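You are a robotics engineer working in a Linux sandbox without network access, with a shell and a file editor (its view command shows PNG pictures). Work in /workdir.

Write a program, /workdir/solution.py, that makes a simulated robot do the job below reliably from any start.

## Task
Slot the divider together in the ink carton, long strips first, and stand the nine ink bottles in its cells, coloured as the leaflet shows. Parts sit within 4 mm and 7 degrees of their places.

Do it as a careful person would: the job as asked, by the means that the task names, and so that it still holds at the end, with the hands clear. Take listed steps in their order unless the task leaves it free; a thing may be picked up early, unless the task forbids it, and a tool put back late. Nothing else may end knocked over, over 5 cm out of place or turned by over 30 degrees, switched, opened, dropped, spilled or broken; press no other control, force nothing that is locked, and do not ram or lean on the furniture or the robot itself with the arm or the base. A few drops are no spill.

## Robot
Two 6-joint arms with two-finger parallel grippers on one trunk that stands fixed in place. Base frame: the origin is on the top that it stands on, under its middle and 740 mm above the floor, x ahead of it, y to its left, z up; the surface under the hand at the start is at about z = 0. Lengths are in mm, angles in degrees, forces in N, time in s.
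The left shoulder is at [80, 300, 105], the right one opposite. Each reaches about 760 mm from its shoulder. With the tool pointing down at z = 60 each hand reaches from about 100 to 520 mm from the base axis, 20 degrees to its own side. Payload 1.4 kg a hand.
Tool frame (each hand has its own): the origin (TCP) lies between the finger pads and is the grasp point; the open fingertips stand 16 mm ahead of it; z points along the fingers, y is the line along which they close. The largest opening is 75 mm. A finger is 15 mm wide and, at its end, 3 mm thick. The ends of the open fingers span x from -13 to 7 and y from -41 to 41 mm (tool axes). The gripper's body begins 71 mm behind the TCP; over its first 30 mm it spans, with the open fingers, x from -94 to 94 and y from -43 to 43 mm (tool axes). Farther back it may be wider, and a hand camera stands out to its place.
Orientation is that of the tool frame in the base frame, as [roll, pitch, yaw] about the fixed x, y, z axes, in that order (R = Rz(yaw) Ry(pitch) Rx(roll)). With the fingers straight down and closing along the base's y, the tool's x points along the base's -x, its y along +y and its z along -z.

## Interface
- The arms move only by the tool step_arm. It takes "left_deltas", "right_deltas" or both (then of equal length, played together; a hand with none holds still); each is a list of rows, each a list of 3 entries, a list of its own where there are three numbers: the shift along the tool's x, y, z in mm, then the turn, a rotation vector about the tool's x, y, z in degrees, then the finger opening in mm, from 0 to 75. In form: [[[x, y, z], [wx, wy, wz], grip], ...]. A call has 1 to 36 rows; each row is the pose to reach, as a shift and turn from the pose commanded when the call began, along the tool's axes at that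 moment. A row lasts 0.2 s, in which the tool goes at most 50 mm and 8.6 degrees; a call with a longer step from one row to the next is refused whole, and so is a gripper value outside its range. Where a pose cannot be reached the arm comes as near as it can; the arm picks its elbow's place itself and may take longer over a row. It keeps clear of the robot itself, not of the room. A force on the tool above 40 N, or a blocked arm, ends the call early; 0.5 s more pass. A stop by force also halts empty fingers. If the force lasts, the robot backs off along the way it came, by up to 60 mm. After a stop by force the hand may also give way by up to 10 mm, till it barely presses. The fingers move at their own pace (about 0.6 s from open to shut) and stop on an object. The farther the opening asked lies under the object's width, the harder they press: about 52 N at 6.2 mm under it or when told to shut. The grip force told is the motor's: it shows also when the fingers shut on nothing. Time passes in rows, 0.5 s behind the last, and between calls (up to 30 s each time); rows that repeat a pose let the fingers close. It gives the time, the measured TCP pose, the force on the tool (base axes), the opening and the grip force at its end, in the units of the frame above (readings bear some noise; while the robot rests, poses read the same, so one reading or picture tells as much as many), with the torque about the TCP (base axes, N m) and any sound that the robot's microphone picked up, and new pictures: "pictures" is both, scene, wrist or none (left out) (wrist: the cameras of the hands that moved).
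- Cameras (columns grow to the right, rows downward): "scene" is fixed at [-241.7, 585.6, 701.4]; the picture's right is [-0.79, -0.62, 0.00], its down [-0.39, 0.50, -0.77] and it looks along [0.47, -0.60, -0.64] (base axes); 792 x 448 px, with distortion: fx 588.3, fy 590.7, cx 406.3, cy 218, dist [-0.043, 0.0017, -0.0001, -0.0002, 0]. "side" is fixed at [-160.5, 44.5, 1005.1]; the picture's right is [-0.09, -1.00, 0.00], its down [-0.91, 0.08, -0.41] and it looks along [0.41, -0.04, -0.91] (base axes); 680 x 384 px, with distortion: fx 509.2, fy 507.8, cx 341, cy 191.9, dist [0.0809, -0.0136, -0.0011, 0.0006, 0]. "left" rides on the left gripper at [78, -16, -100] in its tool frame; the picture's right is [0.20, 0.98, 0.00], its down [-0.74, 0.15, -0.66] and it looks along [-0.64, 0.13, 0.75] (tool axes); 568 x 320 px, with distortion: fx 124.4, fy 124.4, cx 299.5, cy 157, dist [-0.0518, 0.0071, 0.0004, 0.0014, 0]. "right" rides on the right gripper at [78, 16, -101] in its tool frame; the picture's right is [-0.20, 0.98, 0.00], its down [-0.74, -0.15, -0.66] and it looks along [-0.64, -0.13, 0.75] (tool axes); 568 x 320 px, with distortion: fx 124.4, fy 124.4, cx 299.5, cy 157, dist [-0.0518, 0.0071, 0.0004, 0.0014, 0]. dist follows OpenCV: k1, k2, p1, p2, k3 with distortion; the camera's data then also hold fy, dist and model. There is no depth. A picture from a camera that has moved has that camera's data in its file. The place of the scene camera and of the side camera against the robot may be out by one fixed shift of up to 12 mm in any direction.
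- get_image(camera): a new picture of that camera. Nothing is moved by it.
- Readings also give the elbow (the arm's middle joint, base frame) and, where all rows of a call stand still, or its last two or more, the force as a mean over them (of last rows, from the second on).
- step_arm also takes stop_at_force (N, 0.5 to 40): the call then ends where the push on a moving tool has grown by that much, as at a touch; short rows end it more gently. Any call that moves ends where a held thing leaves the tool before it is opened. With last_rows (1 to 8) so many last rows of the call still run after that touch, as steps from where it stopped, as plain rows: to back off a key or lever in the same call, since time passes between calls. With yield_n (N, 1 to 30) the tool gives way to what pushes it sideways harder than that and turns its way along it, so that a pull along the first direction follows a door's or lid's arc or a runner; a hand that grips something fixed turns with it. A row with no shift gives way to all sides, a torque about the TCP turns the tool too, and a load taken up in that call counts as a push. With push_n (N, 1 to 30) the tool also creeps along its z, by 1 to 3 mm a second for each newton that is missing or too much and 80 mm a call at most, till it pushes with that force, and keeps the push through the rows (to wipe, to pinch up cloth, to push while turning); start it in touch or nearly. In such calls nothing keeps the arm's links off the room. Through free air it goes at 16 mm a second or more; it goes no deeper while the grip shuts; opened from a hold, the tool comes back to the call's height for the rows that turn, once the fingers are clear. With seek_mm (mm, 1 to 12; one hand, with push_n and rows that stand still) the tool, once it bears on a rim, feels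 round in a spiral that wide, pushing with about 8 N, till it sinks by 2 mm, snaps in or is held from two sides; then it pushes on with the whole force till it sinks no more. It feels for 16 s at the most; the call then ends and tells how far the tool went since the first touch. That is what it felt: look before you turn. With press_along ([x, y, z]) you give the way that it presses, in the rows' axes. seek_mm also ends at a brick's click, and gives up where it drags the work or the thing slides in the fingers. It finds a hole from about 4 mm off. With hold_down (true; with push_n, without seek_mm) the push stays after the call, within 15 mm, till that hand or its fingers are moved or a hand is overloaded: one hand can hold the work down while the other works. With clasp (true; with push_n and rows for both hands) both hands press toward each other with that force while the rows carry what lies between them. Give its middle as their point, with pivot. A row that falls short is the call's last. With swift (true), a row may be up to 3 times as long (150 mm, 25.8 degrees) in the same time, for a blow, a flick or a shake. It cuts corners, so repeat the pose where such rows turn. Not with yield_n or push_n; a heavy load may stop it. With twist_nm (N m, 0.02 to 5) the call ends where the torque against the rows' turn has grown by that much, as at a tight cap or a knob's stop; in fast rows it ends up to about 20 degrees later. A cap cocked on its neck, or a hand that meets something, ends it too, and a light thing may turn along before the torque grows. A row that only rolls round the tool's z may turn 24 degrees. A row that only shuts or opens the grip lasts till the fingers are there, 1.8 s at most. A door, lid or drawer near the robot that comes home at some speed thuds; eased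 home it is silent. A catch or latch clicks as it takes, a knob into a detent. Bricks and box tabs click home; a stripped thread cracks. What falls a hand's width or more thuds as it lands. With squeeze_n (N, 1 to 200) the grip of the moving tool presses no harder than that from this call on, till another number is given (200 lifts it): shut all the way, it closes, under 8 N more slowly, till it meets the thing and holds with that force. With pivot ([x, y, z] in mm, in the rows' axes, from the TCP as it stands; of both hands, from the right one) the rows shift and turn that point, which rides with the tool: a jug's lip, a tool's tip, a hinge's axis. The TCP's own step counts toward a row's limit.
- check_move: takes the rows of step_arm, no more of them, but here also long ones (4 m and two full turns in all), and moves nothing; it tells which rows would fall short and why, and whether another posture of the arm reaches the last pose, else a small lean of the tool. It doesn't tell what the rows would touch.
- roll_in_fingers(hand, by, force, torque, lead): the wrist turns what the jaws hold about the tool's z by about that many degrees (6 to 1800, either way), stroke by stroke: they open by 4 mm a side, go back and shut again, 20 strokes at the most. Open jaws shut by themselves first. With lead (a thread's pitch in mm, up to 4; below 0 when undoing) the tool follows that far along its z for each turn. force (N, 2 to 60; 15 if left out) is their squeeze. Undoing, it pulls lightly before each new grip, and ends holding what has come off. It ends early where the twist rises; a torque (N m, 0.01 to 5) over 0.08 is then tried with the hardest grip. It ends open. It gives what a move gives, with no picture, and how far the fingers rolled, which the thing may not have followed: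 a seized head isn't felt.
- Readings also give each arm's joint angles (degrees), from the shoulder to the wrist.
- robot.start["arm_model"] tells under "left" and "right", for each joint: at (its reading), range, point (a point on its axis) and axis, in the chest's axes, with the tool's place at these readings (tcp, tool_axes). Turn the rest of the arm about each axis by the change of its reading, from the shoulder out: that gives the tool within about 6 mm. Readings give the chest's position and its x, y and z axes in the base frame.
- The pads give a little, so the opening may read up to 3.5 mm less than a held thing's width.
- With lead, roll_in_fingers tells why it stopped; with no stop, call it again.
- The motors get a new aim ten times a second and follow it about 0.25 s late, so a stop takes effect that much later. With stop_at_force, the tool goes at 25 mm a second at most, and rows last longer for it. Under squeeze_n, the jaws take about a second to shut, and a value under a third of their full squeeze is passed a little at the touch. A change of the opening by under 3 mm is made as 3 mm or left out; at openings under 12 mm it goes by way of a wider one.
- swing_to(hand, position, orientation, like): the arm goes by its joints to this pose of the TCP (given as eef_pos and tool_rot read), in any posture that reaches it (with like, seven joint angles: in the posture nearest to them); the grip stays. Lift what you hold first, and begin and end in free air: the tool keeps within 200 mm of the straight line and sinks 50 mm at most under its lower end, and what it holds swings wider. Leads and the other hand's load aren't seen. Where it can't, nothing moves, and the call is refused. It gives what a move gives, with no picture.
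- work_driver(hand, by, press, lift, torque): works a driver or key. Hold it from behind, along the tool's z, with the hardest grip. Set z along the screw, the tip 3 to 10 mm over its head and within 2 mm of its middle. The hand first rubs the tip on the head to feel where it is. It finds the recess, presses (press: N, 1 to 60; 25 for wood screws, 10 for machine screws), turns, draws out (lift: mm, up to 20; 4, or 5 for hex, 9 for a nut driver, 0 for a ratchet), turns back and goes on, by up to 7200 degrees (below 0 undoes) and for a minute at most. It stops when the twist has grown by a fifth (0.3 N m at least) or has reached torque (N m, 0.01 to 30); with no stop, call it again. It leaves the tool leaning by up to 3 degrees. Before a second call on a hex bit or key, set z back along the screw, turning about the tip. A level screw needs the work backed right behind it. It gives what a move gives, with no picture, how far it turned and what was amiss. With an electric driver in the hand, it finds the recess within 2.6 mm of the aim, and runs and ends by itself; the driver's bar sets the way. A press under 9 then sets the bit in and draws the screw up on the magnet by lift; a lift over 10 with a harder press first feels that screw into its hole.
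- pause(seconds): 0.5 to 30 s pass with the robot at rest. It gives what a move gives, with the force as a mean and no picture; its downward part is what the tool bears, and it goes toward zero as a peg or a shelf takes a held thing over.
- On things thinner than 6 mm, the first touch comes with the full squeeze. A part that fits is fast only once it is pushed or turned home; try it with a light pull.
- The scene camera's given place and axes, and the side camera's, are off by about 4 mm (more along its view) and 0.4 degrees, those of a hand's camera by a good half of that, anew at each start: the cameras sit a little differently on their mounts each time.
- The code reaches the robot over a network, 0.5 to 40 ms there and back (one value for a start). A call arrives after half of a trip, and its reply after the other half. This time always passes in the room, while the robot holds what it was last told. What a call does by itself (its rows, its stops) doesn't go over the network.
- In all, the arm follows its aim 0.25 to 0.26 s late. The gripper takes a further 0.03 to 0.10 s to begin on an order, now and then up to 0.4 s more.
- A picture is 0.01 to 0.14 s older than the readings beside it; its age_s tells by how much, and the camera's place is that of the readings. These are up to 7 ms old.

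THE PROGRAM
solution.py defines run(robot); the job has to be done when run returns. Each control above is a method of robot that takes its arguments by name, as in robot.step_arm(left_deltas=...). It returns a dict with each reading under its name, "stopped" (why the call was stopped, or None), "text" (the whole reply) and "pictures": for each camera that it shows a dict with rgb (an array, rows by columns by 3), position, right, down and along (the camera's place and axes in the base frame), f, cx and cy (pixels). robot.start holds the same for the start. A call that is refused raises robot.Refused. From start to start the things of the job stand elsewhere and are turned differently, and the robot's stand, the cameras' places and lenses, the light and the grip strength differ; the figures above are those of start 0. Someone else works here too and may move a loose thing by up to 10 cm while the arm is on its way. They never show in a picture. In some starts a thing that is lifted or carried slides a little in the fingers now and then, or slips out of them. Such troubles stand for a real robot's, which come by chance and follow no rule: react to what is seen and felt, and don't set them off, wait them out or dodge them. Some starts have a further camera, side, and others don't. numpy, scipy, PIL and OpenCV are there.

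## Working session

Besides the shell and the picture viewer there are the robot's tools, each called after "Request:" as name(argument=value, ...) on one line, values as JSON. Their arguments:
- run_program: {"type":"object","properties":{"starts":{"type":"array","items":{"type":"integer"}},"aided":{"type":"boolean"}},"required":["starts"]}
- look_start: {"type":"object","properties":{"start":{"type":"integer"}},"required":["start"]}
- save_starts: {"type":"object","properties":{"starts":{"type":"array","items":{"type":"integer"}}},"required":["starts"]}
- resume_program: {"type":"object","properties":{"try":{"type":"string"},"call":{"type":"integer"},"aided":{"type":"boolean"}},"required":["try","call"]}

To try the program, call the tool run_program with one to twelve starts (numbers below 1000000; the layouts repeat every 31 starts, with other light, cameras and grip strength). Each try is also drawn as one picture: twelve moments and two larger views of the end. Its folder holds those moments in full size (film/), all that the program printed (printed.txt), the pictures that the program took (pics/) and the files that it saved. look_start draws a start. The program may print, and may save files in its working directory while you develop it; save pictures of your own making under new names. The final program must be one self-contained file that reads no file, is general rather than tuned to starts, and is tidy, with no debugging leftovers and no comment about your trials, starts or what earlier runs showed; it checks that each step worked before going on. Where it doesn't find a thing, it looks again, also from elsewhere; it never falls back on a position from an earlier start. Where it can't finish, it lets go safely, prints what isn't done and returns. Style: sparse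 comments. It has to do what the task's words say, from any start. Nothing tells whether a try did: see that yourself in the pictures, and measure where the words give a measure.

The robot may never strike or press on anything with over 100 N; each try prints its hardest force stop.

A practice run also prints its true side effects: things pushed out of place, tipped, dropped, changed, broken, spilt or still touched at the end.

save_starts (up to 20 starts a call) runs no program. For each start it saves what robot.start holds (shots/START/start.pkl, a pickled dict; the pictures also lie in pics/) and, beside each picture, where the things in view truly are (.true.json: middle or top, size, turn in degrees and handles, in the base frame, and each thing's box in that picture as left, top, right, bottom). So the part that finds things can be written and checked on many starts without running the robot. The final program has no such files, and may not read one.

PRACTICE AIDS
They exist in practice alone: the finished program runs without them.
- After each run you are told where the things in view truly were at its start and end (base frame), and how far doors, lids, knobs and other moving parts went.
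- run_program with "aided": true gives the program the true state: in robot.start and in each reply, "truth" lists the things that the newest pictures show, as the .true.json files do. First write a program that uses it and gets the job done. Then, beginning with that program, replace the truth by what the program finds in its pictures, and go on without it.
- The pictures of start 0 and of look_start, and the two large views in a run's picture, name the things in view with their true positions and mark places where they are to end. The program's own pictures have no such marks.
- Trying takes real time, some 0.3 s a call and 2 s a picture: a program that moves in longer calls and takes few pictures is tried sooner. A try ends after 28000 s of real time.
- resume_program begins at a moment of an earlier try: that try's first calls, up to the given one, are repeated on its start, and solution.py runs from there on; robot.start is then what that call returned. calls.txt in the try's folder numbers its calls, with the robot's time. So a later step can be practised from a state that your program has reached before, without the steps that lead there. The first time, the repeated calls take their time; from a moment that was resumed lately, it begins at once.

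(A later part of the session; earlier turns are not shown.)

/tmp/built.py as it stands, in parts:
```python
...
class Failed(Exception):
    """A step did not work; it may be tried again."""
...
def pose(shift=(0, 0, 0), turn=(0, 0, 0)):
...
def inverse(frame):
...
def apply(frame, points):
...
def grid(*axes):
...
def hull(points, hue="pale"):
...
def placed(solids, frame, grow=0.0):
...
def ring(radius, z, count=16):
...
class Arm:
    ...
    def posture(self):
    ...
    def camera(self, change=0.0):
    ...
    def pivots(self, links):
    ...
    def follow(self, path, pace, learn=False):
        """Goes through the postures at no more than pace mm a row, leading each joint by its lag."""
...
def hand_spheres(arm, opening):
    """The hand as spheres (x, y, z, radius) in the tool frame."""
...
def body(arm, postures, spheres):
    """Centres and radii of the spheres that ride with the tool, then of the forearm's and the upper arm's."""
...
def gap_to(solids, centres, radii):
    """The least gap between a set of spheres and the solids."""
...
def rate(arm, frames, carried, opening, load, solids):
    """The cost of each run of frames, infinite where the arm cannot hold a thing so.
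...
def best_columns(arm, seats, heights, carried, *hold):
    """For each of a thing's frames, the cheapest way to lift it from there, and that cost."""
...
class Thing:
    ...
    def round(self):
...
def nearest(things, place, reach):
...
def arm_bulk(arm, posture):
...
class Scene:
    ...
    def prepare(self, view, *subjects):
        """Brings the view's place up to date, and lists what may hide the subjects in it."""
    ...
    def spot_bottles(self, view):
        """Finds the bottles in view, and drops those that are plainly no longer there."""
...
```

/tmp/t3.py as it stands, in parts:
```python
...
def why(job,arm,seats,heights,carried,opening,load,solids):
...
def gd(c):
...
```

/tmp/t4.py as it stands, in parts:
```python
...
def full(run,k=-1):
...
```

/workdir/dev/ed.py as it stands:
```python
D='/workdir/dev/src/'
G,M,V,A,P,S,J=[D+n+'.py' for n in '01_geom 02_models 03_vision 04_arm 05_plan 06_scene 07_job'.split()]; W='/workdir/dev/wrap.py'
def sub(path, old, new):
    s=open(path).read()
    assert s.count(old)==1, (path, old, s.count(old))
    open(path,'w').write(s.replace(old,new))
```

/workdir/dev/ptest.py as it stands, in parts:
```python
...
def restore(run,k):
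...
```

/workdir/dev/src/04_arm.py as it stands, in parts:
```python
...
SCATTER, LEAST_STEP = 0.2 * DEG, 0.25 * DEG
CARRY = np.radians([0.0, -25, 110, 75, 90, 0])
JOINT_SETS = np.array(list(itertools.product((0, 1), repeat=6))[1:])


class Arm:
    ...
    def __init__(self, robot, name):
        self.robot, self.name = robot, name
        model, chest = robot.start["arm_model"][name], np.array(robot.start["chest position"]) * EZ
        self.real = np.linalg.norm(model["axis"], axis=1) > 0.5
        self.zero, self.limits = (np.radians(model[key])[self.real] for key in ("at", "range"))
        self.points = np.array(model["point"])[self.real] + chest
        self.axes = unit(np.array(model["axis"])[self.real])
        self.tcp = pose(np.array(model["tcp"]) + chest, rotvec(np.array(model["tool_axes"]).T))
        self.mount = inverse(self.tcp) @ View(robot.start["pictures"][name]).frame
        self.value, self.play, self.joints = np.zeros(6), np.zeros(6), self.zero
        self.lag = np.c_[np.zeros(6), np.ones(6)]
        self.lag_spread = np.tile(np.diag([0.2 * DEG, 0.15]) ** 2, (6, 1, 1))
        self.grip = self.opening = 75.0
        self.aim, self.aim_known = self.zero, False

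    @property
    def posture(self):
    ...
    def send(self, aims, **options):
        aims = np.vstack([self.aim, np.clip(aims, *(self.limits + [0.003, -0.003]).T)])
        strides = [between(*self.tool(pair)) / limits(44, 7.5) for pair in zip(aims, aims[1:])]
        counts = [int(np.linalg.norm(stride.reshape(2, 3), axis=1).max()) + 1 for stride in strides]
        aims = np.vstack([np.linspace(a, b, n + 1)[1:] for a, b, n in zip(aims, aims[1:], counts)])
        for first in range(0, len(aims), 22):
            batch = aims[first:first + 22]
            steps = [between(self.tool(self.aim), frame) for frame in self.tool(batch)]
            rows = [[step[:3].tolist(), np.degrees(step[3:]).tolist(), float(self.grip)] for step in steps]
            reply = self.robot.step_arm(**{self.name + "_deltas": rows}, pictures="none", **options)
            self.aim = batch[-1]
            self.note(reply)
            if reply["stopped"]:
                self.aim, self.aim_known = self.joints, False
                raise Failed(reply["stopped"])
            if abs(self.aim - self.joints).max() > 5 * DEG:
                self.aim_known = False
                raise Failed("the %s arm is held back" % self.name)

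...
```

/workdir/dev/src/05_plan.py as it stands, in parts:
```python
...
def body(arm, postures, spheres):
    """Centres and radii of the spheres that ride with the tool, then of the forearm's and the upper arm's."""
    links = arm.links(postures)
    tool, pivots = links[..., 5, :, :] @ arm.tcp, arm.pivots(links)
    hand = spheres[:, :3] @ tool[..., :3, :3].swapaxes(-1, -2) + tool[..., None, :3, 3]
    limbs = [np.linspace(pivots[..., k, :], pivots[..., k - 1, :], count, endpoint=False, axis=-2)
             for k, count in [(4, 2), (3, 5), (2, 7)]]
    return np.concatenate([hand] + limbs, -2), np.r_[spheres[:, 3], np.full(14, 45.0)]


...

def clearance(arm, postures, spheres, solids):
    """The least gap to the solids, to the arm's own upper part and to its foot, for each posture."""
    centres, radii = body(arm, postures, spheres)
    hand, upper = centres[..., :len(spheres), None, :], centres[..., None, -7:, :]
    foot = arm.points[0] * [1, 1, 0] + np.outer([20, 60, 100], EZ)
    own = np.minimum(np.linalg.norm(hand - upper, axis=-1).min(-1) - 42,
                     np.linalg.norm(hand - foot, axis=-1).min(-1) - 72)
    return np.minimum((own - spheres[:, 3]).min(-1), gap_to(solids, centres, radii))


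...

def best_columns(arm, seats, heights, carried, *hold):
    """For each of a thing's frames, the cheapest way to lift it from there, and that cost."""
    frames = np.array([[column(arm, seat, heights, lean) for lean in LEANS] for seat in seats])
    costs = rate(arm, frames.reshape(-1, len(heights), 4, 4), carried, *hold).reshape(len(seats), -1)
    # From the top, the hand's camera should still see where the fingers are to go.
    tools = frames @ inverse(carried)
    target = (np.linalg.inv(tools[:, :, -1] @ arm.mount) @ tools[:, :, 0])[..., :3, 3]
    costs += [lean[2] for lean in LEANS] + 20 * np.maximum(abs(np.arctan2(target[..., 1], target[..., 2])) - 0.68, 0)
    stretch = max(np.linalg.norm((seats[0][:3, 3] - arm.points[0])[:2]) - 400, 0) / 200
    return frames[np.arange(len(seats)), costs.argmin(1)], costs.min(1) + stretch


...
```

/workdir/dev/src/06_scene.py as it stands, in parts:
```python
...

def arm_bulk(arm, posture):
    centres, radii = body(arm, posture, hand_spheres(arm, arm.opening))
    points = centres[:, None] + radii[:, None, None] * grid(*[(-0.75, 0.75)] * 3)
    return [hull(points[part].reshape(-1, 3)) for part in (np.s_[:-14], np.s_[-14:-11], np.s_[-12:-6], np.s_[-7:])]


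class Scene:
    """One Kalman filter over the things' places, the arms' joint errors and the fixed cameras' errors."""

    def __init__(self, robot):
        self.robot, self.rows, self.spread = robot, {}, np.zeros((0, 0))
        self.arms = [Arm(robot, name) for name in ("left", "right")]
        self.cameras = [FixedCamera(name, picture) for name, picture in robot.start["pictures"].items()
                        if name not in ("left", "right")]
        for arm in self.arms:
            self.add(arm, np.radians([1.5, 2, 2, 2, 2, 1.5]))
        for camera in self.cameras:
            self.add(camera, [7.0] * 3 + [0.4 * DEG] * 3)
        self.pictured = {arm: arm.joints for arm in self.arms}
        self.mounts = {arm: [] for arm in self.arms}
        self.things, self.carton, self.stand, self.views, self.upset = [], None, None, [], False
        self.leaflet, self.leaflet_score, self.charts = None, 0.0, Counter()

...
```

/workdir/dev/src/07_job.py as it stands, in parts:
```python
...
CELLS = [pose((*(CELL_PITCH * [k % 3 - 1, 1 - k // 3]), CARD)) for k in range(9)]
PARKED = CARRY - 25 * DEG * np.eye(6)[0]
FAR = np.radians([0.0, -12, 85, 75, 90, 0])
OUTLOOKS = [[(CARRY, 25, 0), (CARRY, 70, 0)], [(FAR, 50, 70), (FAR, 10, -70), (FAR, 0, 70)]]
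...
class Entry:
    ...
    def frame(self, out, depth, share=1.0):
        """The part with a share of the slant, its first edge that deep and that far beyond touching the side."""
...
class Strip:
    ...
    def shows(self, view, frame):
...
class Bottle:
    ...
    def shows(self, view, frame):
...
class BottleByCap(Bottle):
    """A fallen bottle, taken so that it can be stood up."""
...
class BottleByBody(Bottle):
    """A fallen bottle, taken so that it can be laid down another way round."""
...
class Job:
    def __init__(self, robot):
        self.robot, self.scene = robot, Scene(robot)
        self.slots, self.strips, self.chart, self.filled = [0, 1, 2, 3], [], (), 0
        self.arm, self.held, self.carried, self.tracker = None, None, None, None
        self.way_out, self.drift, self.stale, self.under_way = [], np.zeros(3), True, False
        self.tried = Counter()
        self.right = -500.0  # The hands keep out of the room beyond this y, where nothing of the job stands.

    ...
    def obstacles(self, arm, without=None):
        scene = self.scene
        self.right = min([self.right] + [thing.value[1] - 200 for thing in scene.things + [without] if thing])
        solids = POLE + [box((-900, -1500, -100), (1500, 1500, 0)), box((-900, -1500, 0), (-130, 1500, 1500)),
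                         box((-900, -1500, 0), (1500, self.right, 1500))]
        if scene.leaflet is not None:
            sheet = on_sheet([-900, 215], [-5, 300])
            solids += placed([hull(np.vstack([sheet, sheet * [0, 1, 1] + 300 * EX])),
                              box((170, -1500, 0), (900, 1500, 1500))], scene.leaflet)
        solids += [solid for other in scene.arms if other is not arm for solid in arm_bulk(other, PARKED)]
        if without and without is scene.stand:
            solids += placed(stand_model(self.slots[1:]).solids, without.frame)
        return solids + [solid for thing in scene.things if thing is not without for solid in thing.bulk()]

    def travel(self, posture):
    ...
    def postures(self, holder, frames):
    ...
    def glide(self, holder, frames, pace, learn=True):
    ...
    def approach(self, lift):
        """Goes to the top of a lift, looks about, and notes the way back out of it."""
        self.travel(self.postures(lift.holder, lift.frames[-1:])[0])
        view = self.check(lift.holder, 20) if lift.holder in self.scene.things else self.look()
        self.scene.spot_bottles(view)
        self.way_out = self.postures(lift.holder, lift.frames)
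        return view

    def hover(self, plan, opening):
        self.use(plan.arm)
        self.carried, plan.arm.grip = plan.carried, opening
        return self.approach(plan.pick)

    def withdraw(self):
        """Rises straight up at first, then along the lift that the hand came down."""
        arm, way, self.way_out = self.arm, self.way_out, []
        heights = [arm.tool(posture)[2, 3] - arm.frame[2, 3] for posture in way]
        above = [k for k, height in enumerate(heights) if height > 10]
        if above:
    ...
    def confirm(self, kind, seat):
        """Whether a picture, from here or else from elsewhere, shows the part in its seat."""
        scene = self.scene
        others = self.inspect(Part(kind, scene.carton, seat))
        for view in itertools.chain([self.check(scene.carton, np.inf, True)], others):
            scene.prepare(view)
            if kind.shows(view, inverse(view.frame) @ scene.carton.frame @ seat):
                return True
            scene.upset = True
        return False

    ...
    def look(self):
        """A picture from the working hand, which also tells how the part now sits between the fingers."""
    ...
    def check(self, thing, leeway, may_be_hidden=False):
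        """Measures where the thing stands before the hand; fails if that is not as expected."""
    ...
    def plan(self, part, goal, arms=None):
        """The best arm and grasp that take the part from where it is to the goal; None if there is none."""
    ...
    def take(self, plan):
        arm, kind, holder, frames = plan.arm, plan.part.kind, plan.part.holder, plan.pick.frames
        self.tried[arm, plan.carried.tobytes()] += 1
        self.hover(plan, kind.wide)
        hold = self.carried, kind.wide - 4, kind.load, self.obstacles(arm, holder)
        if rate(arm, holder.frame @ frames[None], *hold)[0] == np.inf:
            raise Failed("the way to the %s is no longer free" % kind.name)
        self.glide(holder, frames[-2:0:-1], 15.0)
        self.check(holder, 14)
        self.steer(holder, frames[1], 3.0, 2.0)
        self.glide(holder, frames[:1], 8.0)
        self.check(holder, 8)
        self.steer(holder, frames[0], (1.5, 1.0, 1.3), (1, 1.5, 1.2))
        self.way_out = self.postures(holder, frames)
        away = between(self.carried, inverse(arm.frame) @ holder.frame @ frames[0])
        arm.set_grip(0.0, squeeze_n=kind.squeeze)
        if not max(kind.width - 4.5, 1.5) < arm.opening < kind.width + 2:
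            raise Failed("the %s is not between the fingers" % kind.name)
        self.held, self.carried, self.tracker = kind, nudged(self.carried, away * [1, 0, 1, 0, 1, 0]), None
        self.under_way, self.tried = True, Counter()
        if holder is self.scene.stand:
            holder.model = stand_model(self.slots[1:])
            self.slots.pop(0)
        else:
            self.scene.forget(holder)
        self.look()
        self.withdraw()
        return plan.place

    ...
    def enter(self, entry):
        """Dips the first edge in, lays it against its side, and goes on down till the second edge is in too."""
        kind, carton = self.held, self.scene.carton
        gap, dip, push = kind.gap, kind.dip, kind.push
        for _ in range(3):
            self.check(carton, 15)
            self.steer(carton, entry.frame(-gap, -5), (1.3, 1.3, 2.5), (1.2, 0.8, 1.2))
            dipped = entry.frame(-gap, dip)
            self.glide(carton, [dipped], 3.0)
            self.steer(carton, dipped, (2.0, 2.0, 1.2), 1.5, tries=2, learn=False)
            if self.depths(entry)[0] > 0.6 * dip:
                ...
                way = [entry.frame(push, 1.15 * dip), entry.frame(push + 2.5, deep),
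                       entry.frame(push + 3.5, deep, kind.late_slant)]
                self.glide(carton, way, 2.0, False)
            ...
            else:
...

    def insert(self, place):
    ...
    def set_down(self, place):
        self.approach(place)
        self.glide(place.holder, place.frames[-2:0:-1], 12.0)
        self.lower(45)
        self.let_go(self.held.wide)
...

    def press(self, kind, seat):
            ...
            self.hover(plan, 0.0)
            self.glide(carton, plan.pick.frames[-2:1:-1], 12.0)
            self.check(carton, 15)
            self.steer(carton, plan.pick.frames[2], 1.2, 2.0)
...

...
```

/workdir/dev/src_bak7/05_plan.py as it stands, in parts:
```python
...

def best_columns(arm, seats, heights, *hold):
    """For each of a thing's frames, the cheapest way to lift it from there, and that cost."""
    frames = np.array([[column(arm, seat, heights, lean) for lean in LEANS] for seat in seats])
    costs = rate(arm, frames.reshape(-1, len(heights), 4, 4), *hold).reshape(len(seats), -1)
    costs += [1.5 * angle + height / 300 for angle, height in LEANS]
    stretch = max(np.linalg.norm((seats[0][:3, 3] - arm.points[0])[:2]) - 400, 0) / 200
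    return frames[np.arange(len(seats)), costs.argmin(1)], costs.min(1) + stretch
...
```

```bash
cd /workdir/runs; sed -n '240,404p' 026_start224/trace.txt | grep -vE "held [01]|steer" | cut -c6-175
```

```text
      go#187 rows 5 err -0.2 3.4 -3.2 | -0.2 -0.1 0.2 0.8 -0.1 -0.0 F -0.8 0.6 -4.7
      go#188 rows 8 err -0.3 1.3 -4.0 | -0.2 0.5 0.1 0.5 -0.2 0.2 F 1.2 3.5 -5.5
      go#189 rows 12 err -1.3 3.5 -7.6 | -0.1 0.4 0.1 1.2 -0.4 -0.3 F -0.7 10.7 -4.5
  pic 66 carton out 4.1 sup 0.96 n 119 surp 7 at 246.7 -286.9 22.1 | rel -55.7 51.9 86.1 -2.7 -2.3 -105.8 | true-est -1.8 3.0 1.5 tilt 1
      go#191 rows 6 err 2.3 0.9 -4.6 | -0.1 0.5 -0.3 0.6 0.4 -0.3 F 2.5 -9.0 0.6
  pic 67 carton out 1.3 sup 0.89 n 106 surp 2 at 245.7 -285.8 22.3 | rel -49.6 45.7 52.0 -4.2 -7.1 -104.9 | true-est -0.9 2.1 0.8 tilt 6
      go#193 rows 2 err 0.0 -1.5 -1.3 | 0.0 0.2 0.2 -0.7 0.0 0.4 F 1.6 -9.6 0.4
      go#194 rows 1 err -0.3 -0.3 -0.7 | 0.0 0.1 0.0 -0.1 -0.2 -0.2 F 1.2 -8.6 -0.4
      go#195 rows 6 err 0.9 0.9 -1.8 | -0.1 0.0 0.2 -0.0 0.2 0.1 F 2.7 -10.0 0.6
      go#196 rows 1 err 0.6 0.1 -0.0 | 0.0 0.0 0.0 0.0 0.2 0.0 F 1.3 -5.6 -0.3
  pic 68 carton out 0.4 sup 0.91 n 125 surp 1 at 246.0 -285.6 22.1 | rel -52.8 42.2 47.5 -6.4 -8.2 -104.4 | true-est -0.9 3.0 0.5 tilt 7
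    depths 5.7 -4.6
      go#198 rows 19 err 0.0 1.1 3.0 | -0.1 -0.6 0.4 -0.2 -0.3 -0.2 F -3.0 10.4 -3.5
  pic 69 carton out 8.0 sup 0.88 n 124 surp 2 at 241.3 -280.4 19.2 | rel -52.7 44.8 40.7 -0.7 -0.5 -102.3 | true-est -0.8 2.4 1.9 tilt 1
    depths 9.6 5.1
NOTE second edge caught
      go#200 rows 9 err -1.2 0.8 1.8 | -0.0 -0.2 -0.2 0.6 -0.5 -0.4 F 1.2 -4.1 -2.9
      go#201 rows 5 err -1.5 2.5 1.8 | 0.0 -0.7 0.6 0.1 -0.2 -0.1 F -1.6 9.1 -3.3
  pic 70 carton out 5.2 sup 0.87 n 101 surp 21 at 239.4 -277.1 17.8 | rel -53.9 40.6 60.1 -5.8 -7.7 -103.6 | true-est -0.5 1.4 0.8 tilt 7
      go#203 rows 1 err -0.2 2.5 -5.9 | 0.0 0.2 0.4 0.3 0.1 -0.1 F 1.6 -9.2 -0.4
      go#204 rows 2 err -0.4 -0.2 0.4 | -0.0 -0.1 0.2 -0.3 -0.3 -0.1 F 0.0 0.1 -3.6
      go#205 rows 6 err 0.9 -1.7 7.3 | -0.2 -0.4 -0.4 -0.3 -0.3 0.1 F 0.1 -0.8 3.5
      go#206 rows 2 err 0.0 -0.1 -1.0 | 0.0 0.0 0.3 -0.5 0.0 0.0 F -0.9 -2.7 2.1
  pic 71 carton out 1.2 sup 0.95 n 136 surp 3 at 239.2 -276.3 17.3 | rel -53.0 42.4 46.1 -6.7 -8.3 -104.2 | true-est -0.6 2.8 0.9 tilt 7
    depths 7.1 -3.3
      go#208 rows 1 err -0.2 0.7 -2.3 | 0.0 -0.1 0.7 -0.7 0.0 0.0 F -1.2 5.9 -4.5
      go#209 rows 1 err -0.1 0.4 0.8 | 0.0 0.0 -0.4 0.7 0.0 0.0 F 0.0 3.1 -3.3
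      go#210 rows 19 err -1.2 -0.3 3.6 | -0.0 -0.5 0.3 -0.4 -0.4 0.2 F -3.5 10.4 -3.5
  pic 72 carton out 8.2 sup 0.90 n 124 surp 1 at 235.0 -270.3 14.7 | rel -54.8 44.8 41.0 -1.1 -0.6 -102.7 | true-est -0.0 3.0 1.5 tilt 1
    depths 9.3 4.6
NOTE second edge caught
      go#212 rows 9 err -1.0 2.5 -1.0 | -0.0 -0.3 0.4 0.4 -0.3 -0.3 F 0.5 -7.3 -0.6
      go#213 rows 6 err 0.2 1.6 2.8 | -0.0 -0.5 0.1 0.3 0.1 -0.0 F -2.5 9.2 -3.4
  pic 73 carton out 4.9 sup 0.89 n 105 surp 21 at 233.4 -266.8 13.2 | rel -52.3 39.4 60.9 -5.6 -8.0 -103.1 | true-est -1.2 0.9 0.0 tilt 7
      go#215 rows 1 err -0.5 0.3 -1.4 | 0.0 0.2 -0.3 0.5 -0.1 0.3 F 2.0 -9.6 0.2
      go#216 rows 1 err 0.1 -0.8 2.6 | 0.0 -0.2 0.0 -0.3 -0.1 -0.3 F 1.0 -6.1 -0.1
      go#217 rows 1 err 0.2 -0.9 1.4 | 0.0 -0.1 0.1 -0.4 -0.0 -0.0 F 2.1 -7.7 1.0
      go#218 rows 1 err -0.7 1.3 -1.6 | 0.0 0.0 0.1 0.4 -0.1 0.1 F 0.3 -2.6 -2.1
      go#219 rows 1 err 0.6 -0.6 0.6 | 0.0 0.0 0.0 -0.2 0.1 0.0 F 0.8 -3.3 -0.5
      go#220 rows 6 err -0.7 0.3 4.0 | 0.1 -0.7 0.6 -0.8 0.0 0.1 F -0.9 -0.9 3.3
      go#221 rows 1 err -0.2 0.1 3.6 | 0.0 -0.4 0.0 -0.0 -0.1 -0.2 F -1.2 1.7 0.8
      go#222 rows 1 err 0.0 0.2 3.6 | 0.0 -0.4 0.0 0.0 0.0 -0.1 F -0.9 2.6 0.4
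  pic 74 carton out 1.2 sup 0.99 n 106 surp 3 at 233.0 -265.6 12.8 | rel -53.2 41.3 51.2 -6.2 -8.8 -104.7 | true-est -0.8 1.5 0.9 tilt 8
    depths 2.1 -8.4
NOTE first edge caught
      go#224 rows 2 err -0.5 -0.4 -1.3 | 0.0 0.1 0.3 -0.6 -0.1 -0.0 F -1.8 3.0 -3.4
NOTE the blue bottle has caught on an edge
      go#226 rows 6 err -0.0 0.8 1.0 | -0.0 -0.2 0.1 0.1 0.0 0.0 F -0.8 -0.8 -6.4
      go#227 rows 5 err -1.9 0.6 6.8 | 0.1 -0.9 0.6 -0.7 -0.5 -0.3 F -1.2 11.0 -5.1
      go#228 rows 9 err -1.3 0.9 1.9 | 0.2 -0.5 0.4 -0.2 0.3 0.1 F -0.6 10.2 -5.2
  pic 75 carton out 1.4 sup 0.86 n 125 surp 1 at 233.5 -265.4 12.5 | rel -54.8 48.1 97.1 0.1 -0.1 -89.6 | true-est -1.3 1.4 2.4 tilt 1
      go#230 rows 7 err 1.1 1.7 -4.3 | -0.2 0.4 -0.3 1.0 -0.2 -0.3 F 1.3 -9.5 -0.2
  pic 76 carton out 0.7 sup 0.90 n 140 surp 1 at 232.4 -264.4 12.5 | rel -51.7 45.8 53.1 -6.0 -6.1 -90.2 | true-est -0.9 1.9 1.8 tilt 6
      go#232 rows 1 err 0.3 -1.2 0.8 | -0.0 0.0 0.1 -0.6 -0.1 -0.1 F 0.4 -5.9 -1.1
      go#233 rows 1 err -0.2 0.2 -0.3 | -0.0 0.0 0.0 0.1 -0.1 0.1 F 0.3 -2.8 -1.9
      go#234 rows 6 err 1.0 -0.9 2.8 | -0.0 -0.1 -0.2 -0.1 0.3 0.2 F 0.5 -0.1 3.0
      go#235 rows 1 err 0.1 0.4 -0.5 | 0.0 0.0 0.0 0.1 0.0 -0.1 F 0.7 0.4 -0.5
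  pic 77 carton out 1.8 sup 0.94 n 160 surp 4 at 231.2 -264.4 12.3 | rel -51.3 44.8 48.4 -6.3 -6.4 -89.5 | true-est -1.3 2.6 1.5 tilt 7
    depths 4.4 -5.3
      go#237 rows 1 err -0.8 0.2 -0.5 | 0.0 0.0 0.0 0.1 -0.3 0.0 F -1.0 0.8 -1.6
      go#238 rows 18 err 0.9 -1.4 3.1 | -0.1 -0.1 -0.1 -0.3 0.0 0.0 F 0.0 9.6 -2.7
  pic 78 carton out 4.7 sup 0.90 n 152 surp 16 at 230.2 -262.1 10.8 | rel -52.7 45.7 40.9 -1.3 -1.3 -88.4 | true-est -0.2 2.1 0.6 tilt 1
    depths 9.7 4.5
NOTE second edge caught
      go#240 rows 8 err 0.9 0.1 1.7 | -0.2 -0.0 -0.4 0.6 -0.3 -0.1 F -0.6 -1.5 -4.5
      go#241 rows 5 err 1.1 0.4 1.8 | -0.2 -0.1 -0.2 0.3 -0.2 -0.1 F -1.0 8.3 -3.7
  pic 79 carton out 3.6 sup 0.93 n 153 surp 16 at 229.5 -259.3 9.5 | rel -52.7 39.8 59.4 -6.3 -6.4 -88.5 | true-est -0.9 1.6 0.5 tilt 6
      go#243 rows 1 err 0.5 0.5 -2.1 | 0.0 0.3 -0.4 0.7 0.3 0.1 F 2.4 -8.1 0.3
      go#244 rows 1 err -0.4 -0.9 2.3 | 0.0 -0.2 0.0 -0.3 -0.3 -0.2 F 1.5 -5.7 -0.5
      go#245 rows 1 err -0.6 -0.2 0.1 | 0.0 0.0 0.0 -0.0 -0.3 -0.3 F -0.7 -3.2 -2.0
      go#246 rows 6 err -0.5 -0.8 1.8 | -0.0 -0.2 0.3 -0.7 -0.3 0.1 F -0.6 -0.2 2.2
      go#247 rows 1 err -0.0 -0.7 0.8 | -0.0 0.0 0.0 -0.3 -0.1 0.0 F -1.1 -0.2 0.5
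  pic 80 carton out 0.9 sup 0.90 n 147 surp 2 at 229.4 -258.3 9.1 | rel -53.8 42.0 48.7 -7.0 -7.0 -89.9 | true-est -0.4 2.9 1.3 tilt 7
    depths 4.4 -5.8
      go#249 rows 20 err 0.8 -1.3 3.9 | -0.0 -0.2 -0.3 -0.1 0.1 -0.1 F -1.5 8.9 -2.8
  pic 81 carton out 5.8 sup 0.94 n 161 surp 29 at 227.7 -255.1 7.2 | rel -52.0 46.2 41.3 -0.9 -1.4 -88.0 | true-est -0.7 1.6 1.2 tilt 1
    depths 9.2 4.2
NOTE second edge caught
      go#251 rows 8 err -0.2 1.0 2.7 | -0.1 -0.4 -0.1 0.4 -0.4 -0.3 F -0.9 -1.3 -4.6
      go#252 rows 5 err 0.6 0.6 1.5 | -0.0 -0.3 0.2 -0.2 0.2 0.2 F -0.5 8.4 -2.9
  pic 82 carton out 3.7 sup 0.93 n 153 surp 20 at 227.2 -251.9 5.7 | rel -53.6 39.7 58.7 -6.4 -6.4 -88.0 | true-est -1.0 0.6 1.2 tilt 6
      go#254 rows 1 err -1.2 0.1 0.5 | 0.0 -0.1 0.0 0.1 -0.3 0.4 F 2.3 -8.0 0.0
      go#255 rows 1 err 0.2 0.5 1.4 | 0.0 -0.2 0.0 0.1 -0.0 -0.4 F 0.5 -0.5 -1.8
      go#256 rows 1 err 0.3 0.3 2.5 | 0.0 -0.3 0.0 0.0 0.1 -0.0 F 0.3 1.0 1.0
      go#257 rows 1 err 0.1 -0.3 -0.2 | 0.0 0.1 -0.0 -0.1 0.0 -0.0 F -1.3 4.0 0.0
      go#258 rows 6 err 0.5 0.5 -0.3 | -0.1 0.1 -0.2 0.4 -0.1 0.1 F -1.5 0.0 2.9
  pic 83 carton out 0.7 sup 0.91 n 152 surp 2 at 227.2 -251.1 5.3 | rel -53.0 43.3 47.3 -6.6 -6.4 -89.3 | true-est -0.5 1.8 1.6 tilt 6
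    depths 5.6 -4.2
      go#260 rows 20 err 2.9 -0.1 2.1 | -0.2 -0.3 0.4 -0.7 0.2 -0.4 F -1.3 8.2 -3.0
  pic 84 carton out 8.5 sup 0.94 n 157 surp 1 at 223.9 -244.0 2.1 | rel -49.4 45.0 39.1 -0.5 -1.5 -86.7 | true-est -1.1 2.1 1.4 tilt 1
    depths 11.3 6.4
      go#262 rows 14 err 2.8 -0.6 1.6 | -0.3 0.0 -0.3 0.1 0.0 -0.2 F -0.4 -0.6 3.1
  pic 85 carton out 1.3 sup 0.94 n 171 surp 5 at 223.5 -242.5 1.6 | rel -50.0 44.9 10.0 0.2 -0.2 -89.3 | true-est 0.1 2.1 1.5 tilt 2
      go#264 rows 1 err 0.1 -1.0 0.8 | 0.0 0.0 0.0 -0.3 -0.0 0.2 F -0.2 -0.3 0.5
      go#265 rows 1 err -0.2 0.8 -0.6 | 0.0 0.0 0.0 0.2 0.0 0.0 F 0.0 -0.1 -1.3
      go#266 rows 2 err 0.2 0.1 0.1 | 0.0 -0.0 0.0 -0.0 0.1 0.1 F -1.0 2.9 -1.6
      go#267 rows 2 err 1.0 -0.5 1.3 | -0.0 -0.0 -0.2 0.0 0.1 -0.1 F 0.3 -5.1 1.2
  pic 86 carton out 0.8 sup 0.75 n 157 surp 7 at 223.3 -241.2 1.2 | rel -52.1 45.3 4.0 0.1 -0.1 -89.5 | true-est -0.6 0.8 0.5 tilt 2
    settled 1.7 0.9 0.0
      go#269 rows 2 err 2.4 -0.9 0.4 | -0.3 0.2 -0.3 0.0 -0.2 -0.3 F -0.9 -1.5 -4.0
  pic 87 carton out 1.1 sup 0.86 n 159 surp 2 at 223.4 -239.9 0.9 | rel -50.9 45.3 8.5 0.4 0.1 -89.8 | true-est -0.8 0.0 1.0 tilt 2
      go#271 rows 1 err 0.3 -0.3 0.8 | 0.0 -0.1 -0.0 -0.0 -0.0 -0.4 F -0.7 -0.2 -3.5
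      go#272 rows 2 err 1.0 -2.0 1.5 | -0.1 0.1 -0.1 -0.5 -0.1 -0.1 F 1.3 -7.7 0.8
  pic 88 carton out 0.2 sup 0.76 n 158 surp 3 at 223.3 -239.4 0.9 | rel -52.0 46.8 4.8 1.5 1.2 -90.0 | true-est -0.7 -0.5 -0.2 tilt 1
    settled 0.2 1.0 0.8
    grip (36.0,) 35.9
      go#276 rows 6 err 1.3 -3.7 6.1 | -0.0 -0.2 -0.2 -1.0 -0.0 -0.1 F -0.5 -0.2 -3.5
      go#277 rows 7 err 2.4 -4.7 8.9 | -0.1 0.0 -0.9 -0.8 0.3 0.0 F -0.8 10.0 -6.0
  pic 89 carton out 3.1 sup 1.00 n 114 surp 5 at 223.6 -238.1 0.5 | rel l(-0.6 -24.0 25.0)0 s(-28.0 -0.5 25.0)0 l(-1.4 23.0 25.0)0 s(25.0 -0.6 25.0)0
CHECK False pic 89 0.00 0 0.0 0.0 0.0
      go#279 rows 8 err 2.5 -2.6 1.9 | -0.2 -0.4 0.7 -1.3 0.1 0.1 F -1.7 9.6 -5.5
  pic 90 carton out 1.2 sup 0.99 n 191 surp 0 at 223.6 -237.9 0.3 | rel l(-0.6 -24.0 25.0)0 s(-28.0 -0.5 25.0)0 l(-1.4 23.0 25.0)0 s(25.0 -0.6 25.0)0
      fallen? pic 90 blue 169.7 -191.7 0.0 44.0 90.0 0.86
CHECK False pic 90 0.00 0 0.0 0.0 0.0
      go#281 rows 8 err 1.1 -0.3 -0.3 | -0.2 -0.0 0.2 -0.3 -0.3 -0.4 F -3.2 8.7 -4.7
  pic 91 carton out 0.6 sup 1.00 n 120 surp 0 at 223.2 -236.9 0.5 | rel l(-0.6 -24.0 25.0)0 s(-28.0 -0.5 25.0)0 l(-1.4 23.0 25.0)0 s(25.0 -0.6 25.0)0
CHECK False pic 91 0.00 0 0.0 0.0 0.0
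      go#284 rows 27 err -1.5 3.4 1.4 | -0.5 0.0 -0.3 0.2 0.7 -0.1 F 3.3 0.0 4.3
      go#285 rows 10 err 4.1 3.4 3.9 | 0.1 -0.1 -0.4 -1.1 -0.3 0.1 F 2.5 -1.7 2.3
  pic 92 carton out 5.9 sup 1.00 n 130 surp 6 at 222.0 -238.0 1.0 | rel l(-0.6 -24.0 25.0)0 s(-28.0 -0.5 25.0)0 l(-1.4 23.0 25.0)0 s(25.0 -0.6 25.0)0
      fallen? pic 92 blue 164.0 -195.4 0.0 44.0 -90.0 0.78
CHECK False pic 92 0.00 0 0.0 0.0 0.0
NOTE the blue bottle is not in its seat
```

```bash
cd /workdir/dev; cat ftest.py; cat /tmp/t3.py; cd ../runs; for d in 0{1[5-9],2[0-6]}_*; do if [ -f $d/trace.txt ]; then n=$(grep -c "STOPPED stopped.*held thing left" $d/trace.txt); b=$(grep -cE "PLAN (red|green|blue|yellow)" $d/trace.txt); echo "$d $n $b"; fi; done | awk '$3>0{s++; b+=$3; n+=$2; if($2>0){k++; printf "%s:%d ",$1,$2}} END{print ""; print s" starts",k" with slips",n" slips",b" picks"}'
```

```text
from ptest import *
from see import load_run
def prep(sc,v):
    arm={a.name:a for a in sc.arms}.get(v.name)
    cam=type('C',(),{})(); cam.value=np.zeros(6); sc.add(cam,[6.0]*3+[0.7*DEG]*3)
    v.eye=cam; v.place=functools.partial(nudged,v.frame.copy())
    v.hand=placed(hand_solids(75),inverse(arm.mount),2.0) if arm else []; v.room=POLE+[s for a in sc.arms if a is not arm for s in arm_bulk(a,PARKED)]
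    return v
def state(run,n):
    S=pickle.load(open('/workdir/runs/'+run+'/states.pkl','rb')); k=min([k for k,s in enumerate(S) if s[0]>=n]+[len(S)-1])
    job=restore(run,k); sc=job.scene
    for t in list(sc.things):
        if not t.round and t.name in INKS: sc.forget(t)
        else: sc.add(t,[2,2,DEG]); t.votes=2
    sc.upset=True
    return job
if __name__=='__main__':
  for a in sys.argv[1:]:
    run,ns=a.split(':'); views,_=load_run(run)
    for n in map(int,ns.split(',')):
        job=state(run,n); sc=job.scene; v=prep(sc,views[n]); t0=time.time(); log=[]
        f=sc.fallen
        def g(*a):
            r=f(*a); o=sorted(sc.last_options,key=lambda o:-o[1])[:3]; log.append(a[1][0]+' '+' / '.join('%s %.2f %.2f'%((x.value*[1,1,1/DEG,1,1/DEG]).round().astype(int),x.score,m) for x,m in o)); return r
        sc.fallen=g; sc.locate(v,sc.carton,(60,)); sc.spot_bottles(v)
        print(run,n,v.name,'%.0fs'%(time.time()-t0),'TRUE',[(t['name'][0],t['centre'],t['tilt']) for t in v.truth if 'bottle' in t['name'] and (t['tilt']>5 or t['centre'][2]>50)])
        for l in log:
            if '[' in l: print('     ',l)
        print('   =>',[(b.name,(b.value*[1,1,1/DEG,1,1/DEG]).round()) for b in sc.bottles if not b.round])
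import sys; sys.path.insert(0,'/workdir/dev')
from ptest import *
def why(job,arm,seats,heights,carried,opening,load,solids):
    out=[]
    for i,seat in enumerate(seats):
      for lean in LEANS:
        fr=column(arm,seat,heights,lean); po,room=arm.solve(fr@inverse(carried))
        g=clearance(arm,po,hand_spheres(arm,opening),solids); gs=clearance(arm,po,hand_spheres(arm,opening),[])
        out.append((min(np.degrees(room).min()-1,np.degrees(room[:3]).min()-2.5,g.min()-1),i,int(lean[0]/DEG),np.degrees(room).round().astype(int),g.round().astype(int),int(gs.min()),np.degrees(po[room.argmin()]-arm.value).round().astype(int)))
    return max(out,key=lambda o:o[0])
def gd(c):
    c=inverse(c); return 't%d x%d z%d'%(np.degrees(np.arctan2(c[0,2],-c[2,2])).round(),c[0,3],c[2,3])
if __name__=='__main__':
  job=restore('020_start47',-1); sc=job.scene; kind=Strip('short'); arm=sc.arms[1]; print(np.degrees(arm.value),np.degrees(arm.limits).T)
  R=[]
  for c,carried in kind.grasps:
    so=job.obstacles(arm,sc.stand)
    a=why(job,arm,[sc.stand.frame@slot_frame(3)@pose(turn=t*EZ) for t in kind.turns],kind.pick_heights,carried,kind.wide,kind.load,so)
    b=why(job,arm,[sc.carton.frame@STRIP_SEATS[3]@pose(turn=t*EZ) for t in kind.turns],kind.place_heights,carried,kind.ajar,kind.load,so)
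    R.append((min(a[0],b[0]),gd(carried),a,b))
  for r in sorted(R,key=lambda r:-r[0])[:3]: print(r[1],*r[2],'\n      ',*r[3])
  job=restore('020_start35',-1); sc=job.scene; h=[b for b in sc.bottles if not b.round][0]; arm=sc.arms[1]
  for kind in (BottleByCap('yellow'),BottleByBody('yellow')):
    R=[(why(job,arm,[h.frame@pose(turn=t*EZ) for t in kind.turns],kind.pick_heights,carried,kind.wide,kind.load,job.obstacles(arm,h)),gd(carried)) for c,carried in kind.grasps]
    for r in sorted(R,key=lambda r:-r[0][0])[:3]: print(r[1],*r[0])
015_start13:1 018_start5:1 018_start7:1 019_start2:1 019_start4:1 020_start38:1 021_start55:1 025_start212:1 025_start215:2 025_start218:1 026_start214:1 026_start220:1 026_start227:2 
56 starts 13 with slips 15 slips 517 picks
```

```bash
cd /workdir/dev; cat > /tmp/e8.py <<'E'
from ed import *
# self-clearance by readings, with the feet's plates
sub(P,'''def clearance(arm, postures, spheres, solids):
    """The least gap to the solids, to the arm's own upper part and to its foot, for each posture."""
    centres, radii = body(arm, postures, spheres)
    hand, upper = centres[..., :len(spheres), None, :], centres[..., None, -7:, :]
    foot = arm.points[0] * [1, 1, 0] + np.outer([20, 60, 100], EZ)
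    own = np.minimum(np.linalg.norm(hand - upper, axis=-1).min(-1) - 42,
                     np.linalg.norm(hand - foot, axis=-1).min(-1) - 72)
    return np.minimum((own - spheres[:, 3]).min(-1), gap_to(solids, centres, radii))
''','''def arm_bulk(arm, posture):
    centres, radii = body(arm, posture, hand_spheres(arm, arm.opening))
    points = centres[:, None] + radii[:, None, None] * grid(*[(-0.75, 0.75)] * 3)
    return [hull(points[part].reshape(-1, 3)) for part in (np.s_[:-15], np.s_[-15:-12], np.s_[-13:-7], np.s_[-8:])]


def robot_bulk(arm, other):
    """The room that the robot keeps clear for both feet and for the other, parked arm."""
    own, far = (pose(each.points[0] * [1, 1, 0]) for each in (arm, other))
    plate, shoulder = box((-45, -116, 0), (45, 116, 64)), hull(np.vstack([ring(80, 0, 8), ring(80, 150, 8)]))
    return placed([plate], own) + placed([plate, shoulder], far) + placed(arm_bulk(other, PARKED), np.eye(4), 10.0)


def clearance(arm, postures, spheres, solids):
    """The least gap to the solids and to the robot itself, which goes by the joints' readings, for each posture."""
    centres, radii = body(arm, postures - arm.value, spheres)
    hand, upper = centres[..., :len(spheres), :], centres[..., None, -8:, :]
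    own = np.linalg.norm(hand[..., None, :] - upper, axis=-1) - np.r_[np.full(7, 35), 58] - spheres[:, 3:]
    own = np.minimum(own.min((-1, -2)), gap_to(arm.keep_clear, centres[..., :-3, :], radii[:-3])) - arm.wariness
    return np.minimum(own, gap_to(solids, *body(arm, postures, spheres)))
''')
sub(P,'''    limbs = [np.linspace(pivots[..., k, :], pivots[..., k - 1, :], count, endpoint=False, axis=-2)
             for k, count in [(4, 2), (3, 5), (2, 7)]]
    return np.concatenate([hand] + limbs, -2), np.r_[spheres[:, 3], np.full(14, 45.0)]''',
'''    limbs = [np.linspace(pivots[..., k, :], pivots[..., k - 1, :], count, endpoint=k == 2, axis=-2)
             for k, count in [(4, 2), (3, 5), (2, 8)]]
    return np.concatenate([hand] + limbs, -2), np.r_[spheres[:, 3], np.full(15, 45.0)]''')
sub(S,'''def arm_bulk(arm, posture):
    centres, radii = body(arm, posture, hand_spheres(arm, arm.opening))
    points = centres[:, None] + radii[:, None, None] * grid(*[(-0.75, 0.75)] * 3)
    return [hull(points[part].reshape(-1, 3)) for part in (np.s_[:-14], np.s_[-14:-11], np.s_[-12:-6], np.s_[-7:])]


''','')
sub(S,'''        for arm in self.arms:
            self.add(arm, np.radians([1.5, 2, 2, 2, 2, 1.5]))
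''','''        for arm, other in (self.arms, self.arms[::-1]):
            arm.keep_clear = robot_bulk(arm, other)
            self.add(arm, np.radians([1.5, 2, 2, 2, 2, 1.5]))
''')
sub(J,'''        solids += [solid for other in scene.arms if other is not arm for solid in arm_bulk(other, PARKED)]
''','')
sub(J,'PARKED = CARRY - 25 * DEG * np.eye(6)[0]\n','')
sub(A,'CARRY = np.radians([0.0, -25, 110, 75, 90, 0])\n','CARRY = np.radians([0.0, -25, 110, 75, 90, 0])\nPARKED = CARRY - 25 * DEG * np.eye(6)[0]\n')
sub(A,'''        self.aim, self.aim_known = self.zero, False
''','''        self.aim, self.aim_known = self.zero, False
        self.keep_clear, self.wariness = [], 0.0
''')
sub(A,'''            if reply["stopped"]:
                self.aim, self.aim_known = self.joints, False
                raise Failed(reply["stopped"])
''','''            cramped = "would meet" in reply["text"]
            self.wariness = min(self.wariness + 5 * cramped, 20)
            if reply["stopped"] or cramped:
                self.aim, self.aim_known = self.joints, False
                raise Failed(reply["stopped"] or "the %s arm is too near the robot itself" % self.name)
''')
# take the first look lower down where the top of the lift does not show the bottle
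sub(P,'''def best_columns(arm, seats, heights, carried, *hold):''','''def best_columns(arm, seats, heights, *hold):''')
sub(P,'''    costs = rate(arm, frames.reshape(-1, len(heights), 4, 4), carried, *hold).reshape(len(seats), -1)
    # From the top, the hand's camera should still see where the fingers are to go.
    tools = frames @ inverse(carried)
    target = (np.linalg.inv(tools[:, :, -1] @ arm.mount) @ tools[:, :, 0])[..., :3, 3]
    costs += [lean[2] for lean in LEANS] + 20 * np.maximum(abs(np.arctan2(target[..., 1], target[..., 2])) - 0.68, 0)
''','''    costs = rate(arm, frames.reshape(-1, len(heights), 4, 4), *hold).reshape(len(seats), -1)
    costs += [lean[2] for lean in LEANS]
''')
sub(J,'''        """Goes to the top of a lift, looks about, and notes the way back out of it."""
        self.travel(self.postures(lift.holder, lift.frames[-1:])[0])
        view = self.check(lift.holder, 20) if lift.holder in self.scene.things else self.look()
        self.scene.spot_bottles(view)
        self.way_out = self.postures(lift.holder, lift.frames)
        return view
''','''        """Goes to the top of a lift, looks about, and notes the way back out of it."""
        holder, self.level = lift.holder, len(lift.frames) - 1
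        self.travel(self.postures(holder, lift.frames[-1:])[0])
        _, down, ahead = apply(inverse(self.arm.camera()), [*holder.value[:2], 0])
        if holder.name in INKS and not self.held and abs(down) > 1.15 * ahead:
            # A hand that is swung far out has the bottle in its picture only from lower down.
            self.descend(lift, 2, 15.0)
        view = self.check(holder, 20) if holder in self.scene.things else self.look()
        self.scene.spot_bottles(view)
        self.way_out = self.postures(holder, lift.frames)
        return view

    def descend(self, lift, level, pace):
        self.way_out = self.postures(lift.holder, lift.frames)
        self.arm.follow(self.way_out[level:self.level][::-1], pace, True)
        self.level = level
''')
sub(J,"self.way_out, self.drift, self.stale, self.under_way = [], np.zeros(3), True, False","self.way_out, self.level, self.drift, self.stale, self.under_way = [], 0, np.zeros(3), True, False")
sub(J,"        self.glide(holder, frames[-2:0:-1], 15.0)\n","        self.descend(plan.pick, 1, 15.0)\n")
sub(J,"        self.glide(holder, frames[:1], 8.0)\n","        self.descend(plan.pick, 0, 8.0)\n")
sub(J,"        self.glide(place.holder, place.frames[-2:0:-1], 12.0)\n","        self.descend(place, 1, 12.0)\n")
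sub(J,"            self.glide(carton, plan.pick.frames[-2:1:-1], 12.0)\n","            self.descend(plan.pick, 2, 12.0)\n")
# a bottle that has been noted in the cell does not hide itself
sub(J,'''            scene.prepare(view)
            if kind.shows(''','''            scene.prepare(view, nearest(scene.bottles, (scene.carton.frame @ seat)[:2, 3], 30))
            if kind.shows(''')
sub(J,"                       entry.frame(push + 3.5, deep, kind.late_slant)]","                       entry.frame(push + 3.5, deep + max(entry.sides[0] - entry.sides[1], 0), kind.late_slant)]")
E
PYTHONPATH=. python /tmp/e8.py; grep -n "obstacles(" src/07_job.py; cat > /tmp/t6.py <<'E'
import sys; sys.path.insert(0,'/tmp')
from t3 import *
for run in sys.argv[1:]:
  job=restore(run,-1); sc=job.scene
  for h in [b for b in sc.bottles if not b.round]:
   print(run,h.value.round(1),sc.carton.value.round(1))
   for arm in sc.arms[1:]:
    for kind in (BottleByCap(h.name),BottleByBody(h.name)):
      R=[(why(job,arm,[h.frame@pose(turn=t*EZ) for t in kind.turns],kind.pick_heights,carried,kind.wide,kind.load,job.obstacles(arm,h)),gd(carried)) for c,carried in kind.grasps]
      for r in sorted(R,key=lambda r:-r[0][0])[:2]: print('  ',type(kind).__name__,r[1],*r[0])
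E
PYTHONPATH=.:$PYTHONPATH python /tmp/t6.py 026_start220 026_start227
```

```text
130:    def obstacles(self, arm, without=None):
148:        arm.follow(route(arm, posture, spheres, self.obstacles(arm)), 30.0, True)
347:            solids = self.obstacles(arm, part.holder)
393:                place = goal(self.arm, self.carried, self.obstacles(self.arm))
404:        hold = self.carried, kind.wide - 4, kind.load, self.obstacles(arm, holder)
598:        lifts = [self.plan_lift(arm, Part(kind, standing(INKS[0], place), seat), self.carried, self.obstacles(arm))
026_start220 [ 282.2 -331.6   -0.2   19.5   -0. ] [ 368.9 -238.     1.4]
   BottleByCap t63 x-6 z74 -3.9088213936300154 2 25 [ 6  2 -1  0  1] [-1  2 13 21 54] 60 [-20  38  85  89  68 -21]
   BottleByCap t55 x-5 z75 -9.73299801037382 1 25 [ 1 -2 -6 -3 -1] [-9 -9  6 17 56] 49 [-15  42  79  94  79  -9]
   BottleByBody t90 x-8 z15 -4.717413091744497 2 25 [32 30 25 25 21] [-4  6 19 23 15] 14 [-36 -20 126  63  51 -25]
   BottleByBody t90 x-8 z31 -5.052424085243889 2 25 [32 30 25 26 22] [-4 -1 15 20 28] 28 [-34 -17 123  62  52 -23]
026_start227 [ 424.  -198.8    1.6   19.    -0. ] [ 331.5 -264.    -1.5]
   BottleByCap t63 x-6 z74 -4.234020859888769 22 0 [20 20 20 20 20] [-3  2  4 15 25] 60 [ 38  27  93  62 130 -46]
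   BottleByCap t-63 x7 z72 -4.589017847578958 12 12 [ 2  2 -1  1  0] [-4 -1  3 16 24] 60 [ 23  34  75  89 115 116]
   BottleByBody t108 x-7 z12 -6.352094083466728 1 12 [ 5  0 -4 -1  2] [-3 -3  2  3 21] 60 [  7  38  69  92  71 -83]
   BottleByBody t108 x-7 z28 -7.0996924361425044 1 12 [ 5  1 -3  0  2] [-6 -6 -2  0 22] 60 [  9  39  68  91  70 -80]
026_start227 [ 155.5 -419.2    0.5   18.3    0. ] [ 331.5 -264.    -1.5]
   BottleByCap t-63 x7 z72 -3.8547840259460435 13 20 [ 4  4 -1 -2 -2] [ 3 21 24 25 31] 24 [-37  -9 114  90 119 118]
   BottleByCap t63 x-6 z74 -6.072958015592163 2 25 [ 5  1 -4 -3 -4] [-3  7 20 24 45] 36 [-14   3 117  92 106 -41]
   BottleByBody t108 x-7 z28 -3.1047430586359894 1 12 [16 10  5  3  0] [-2  3  5 16 14] -2 [-60 -23 124  88  74 -89]
   BottleByBody t90 x-8 z31 -3.518800259211744 1 5 [18 13  7  3 -2] [-3 -2  4 18 18] -2 [-44 -14 121  90  88 -74]
```

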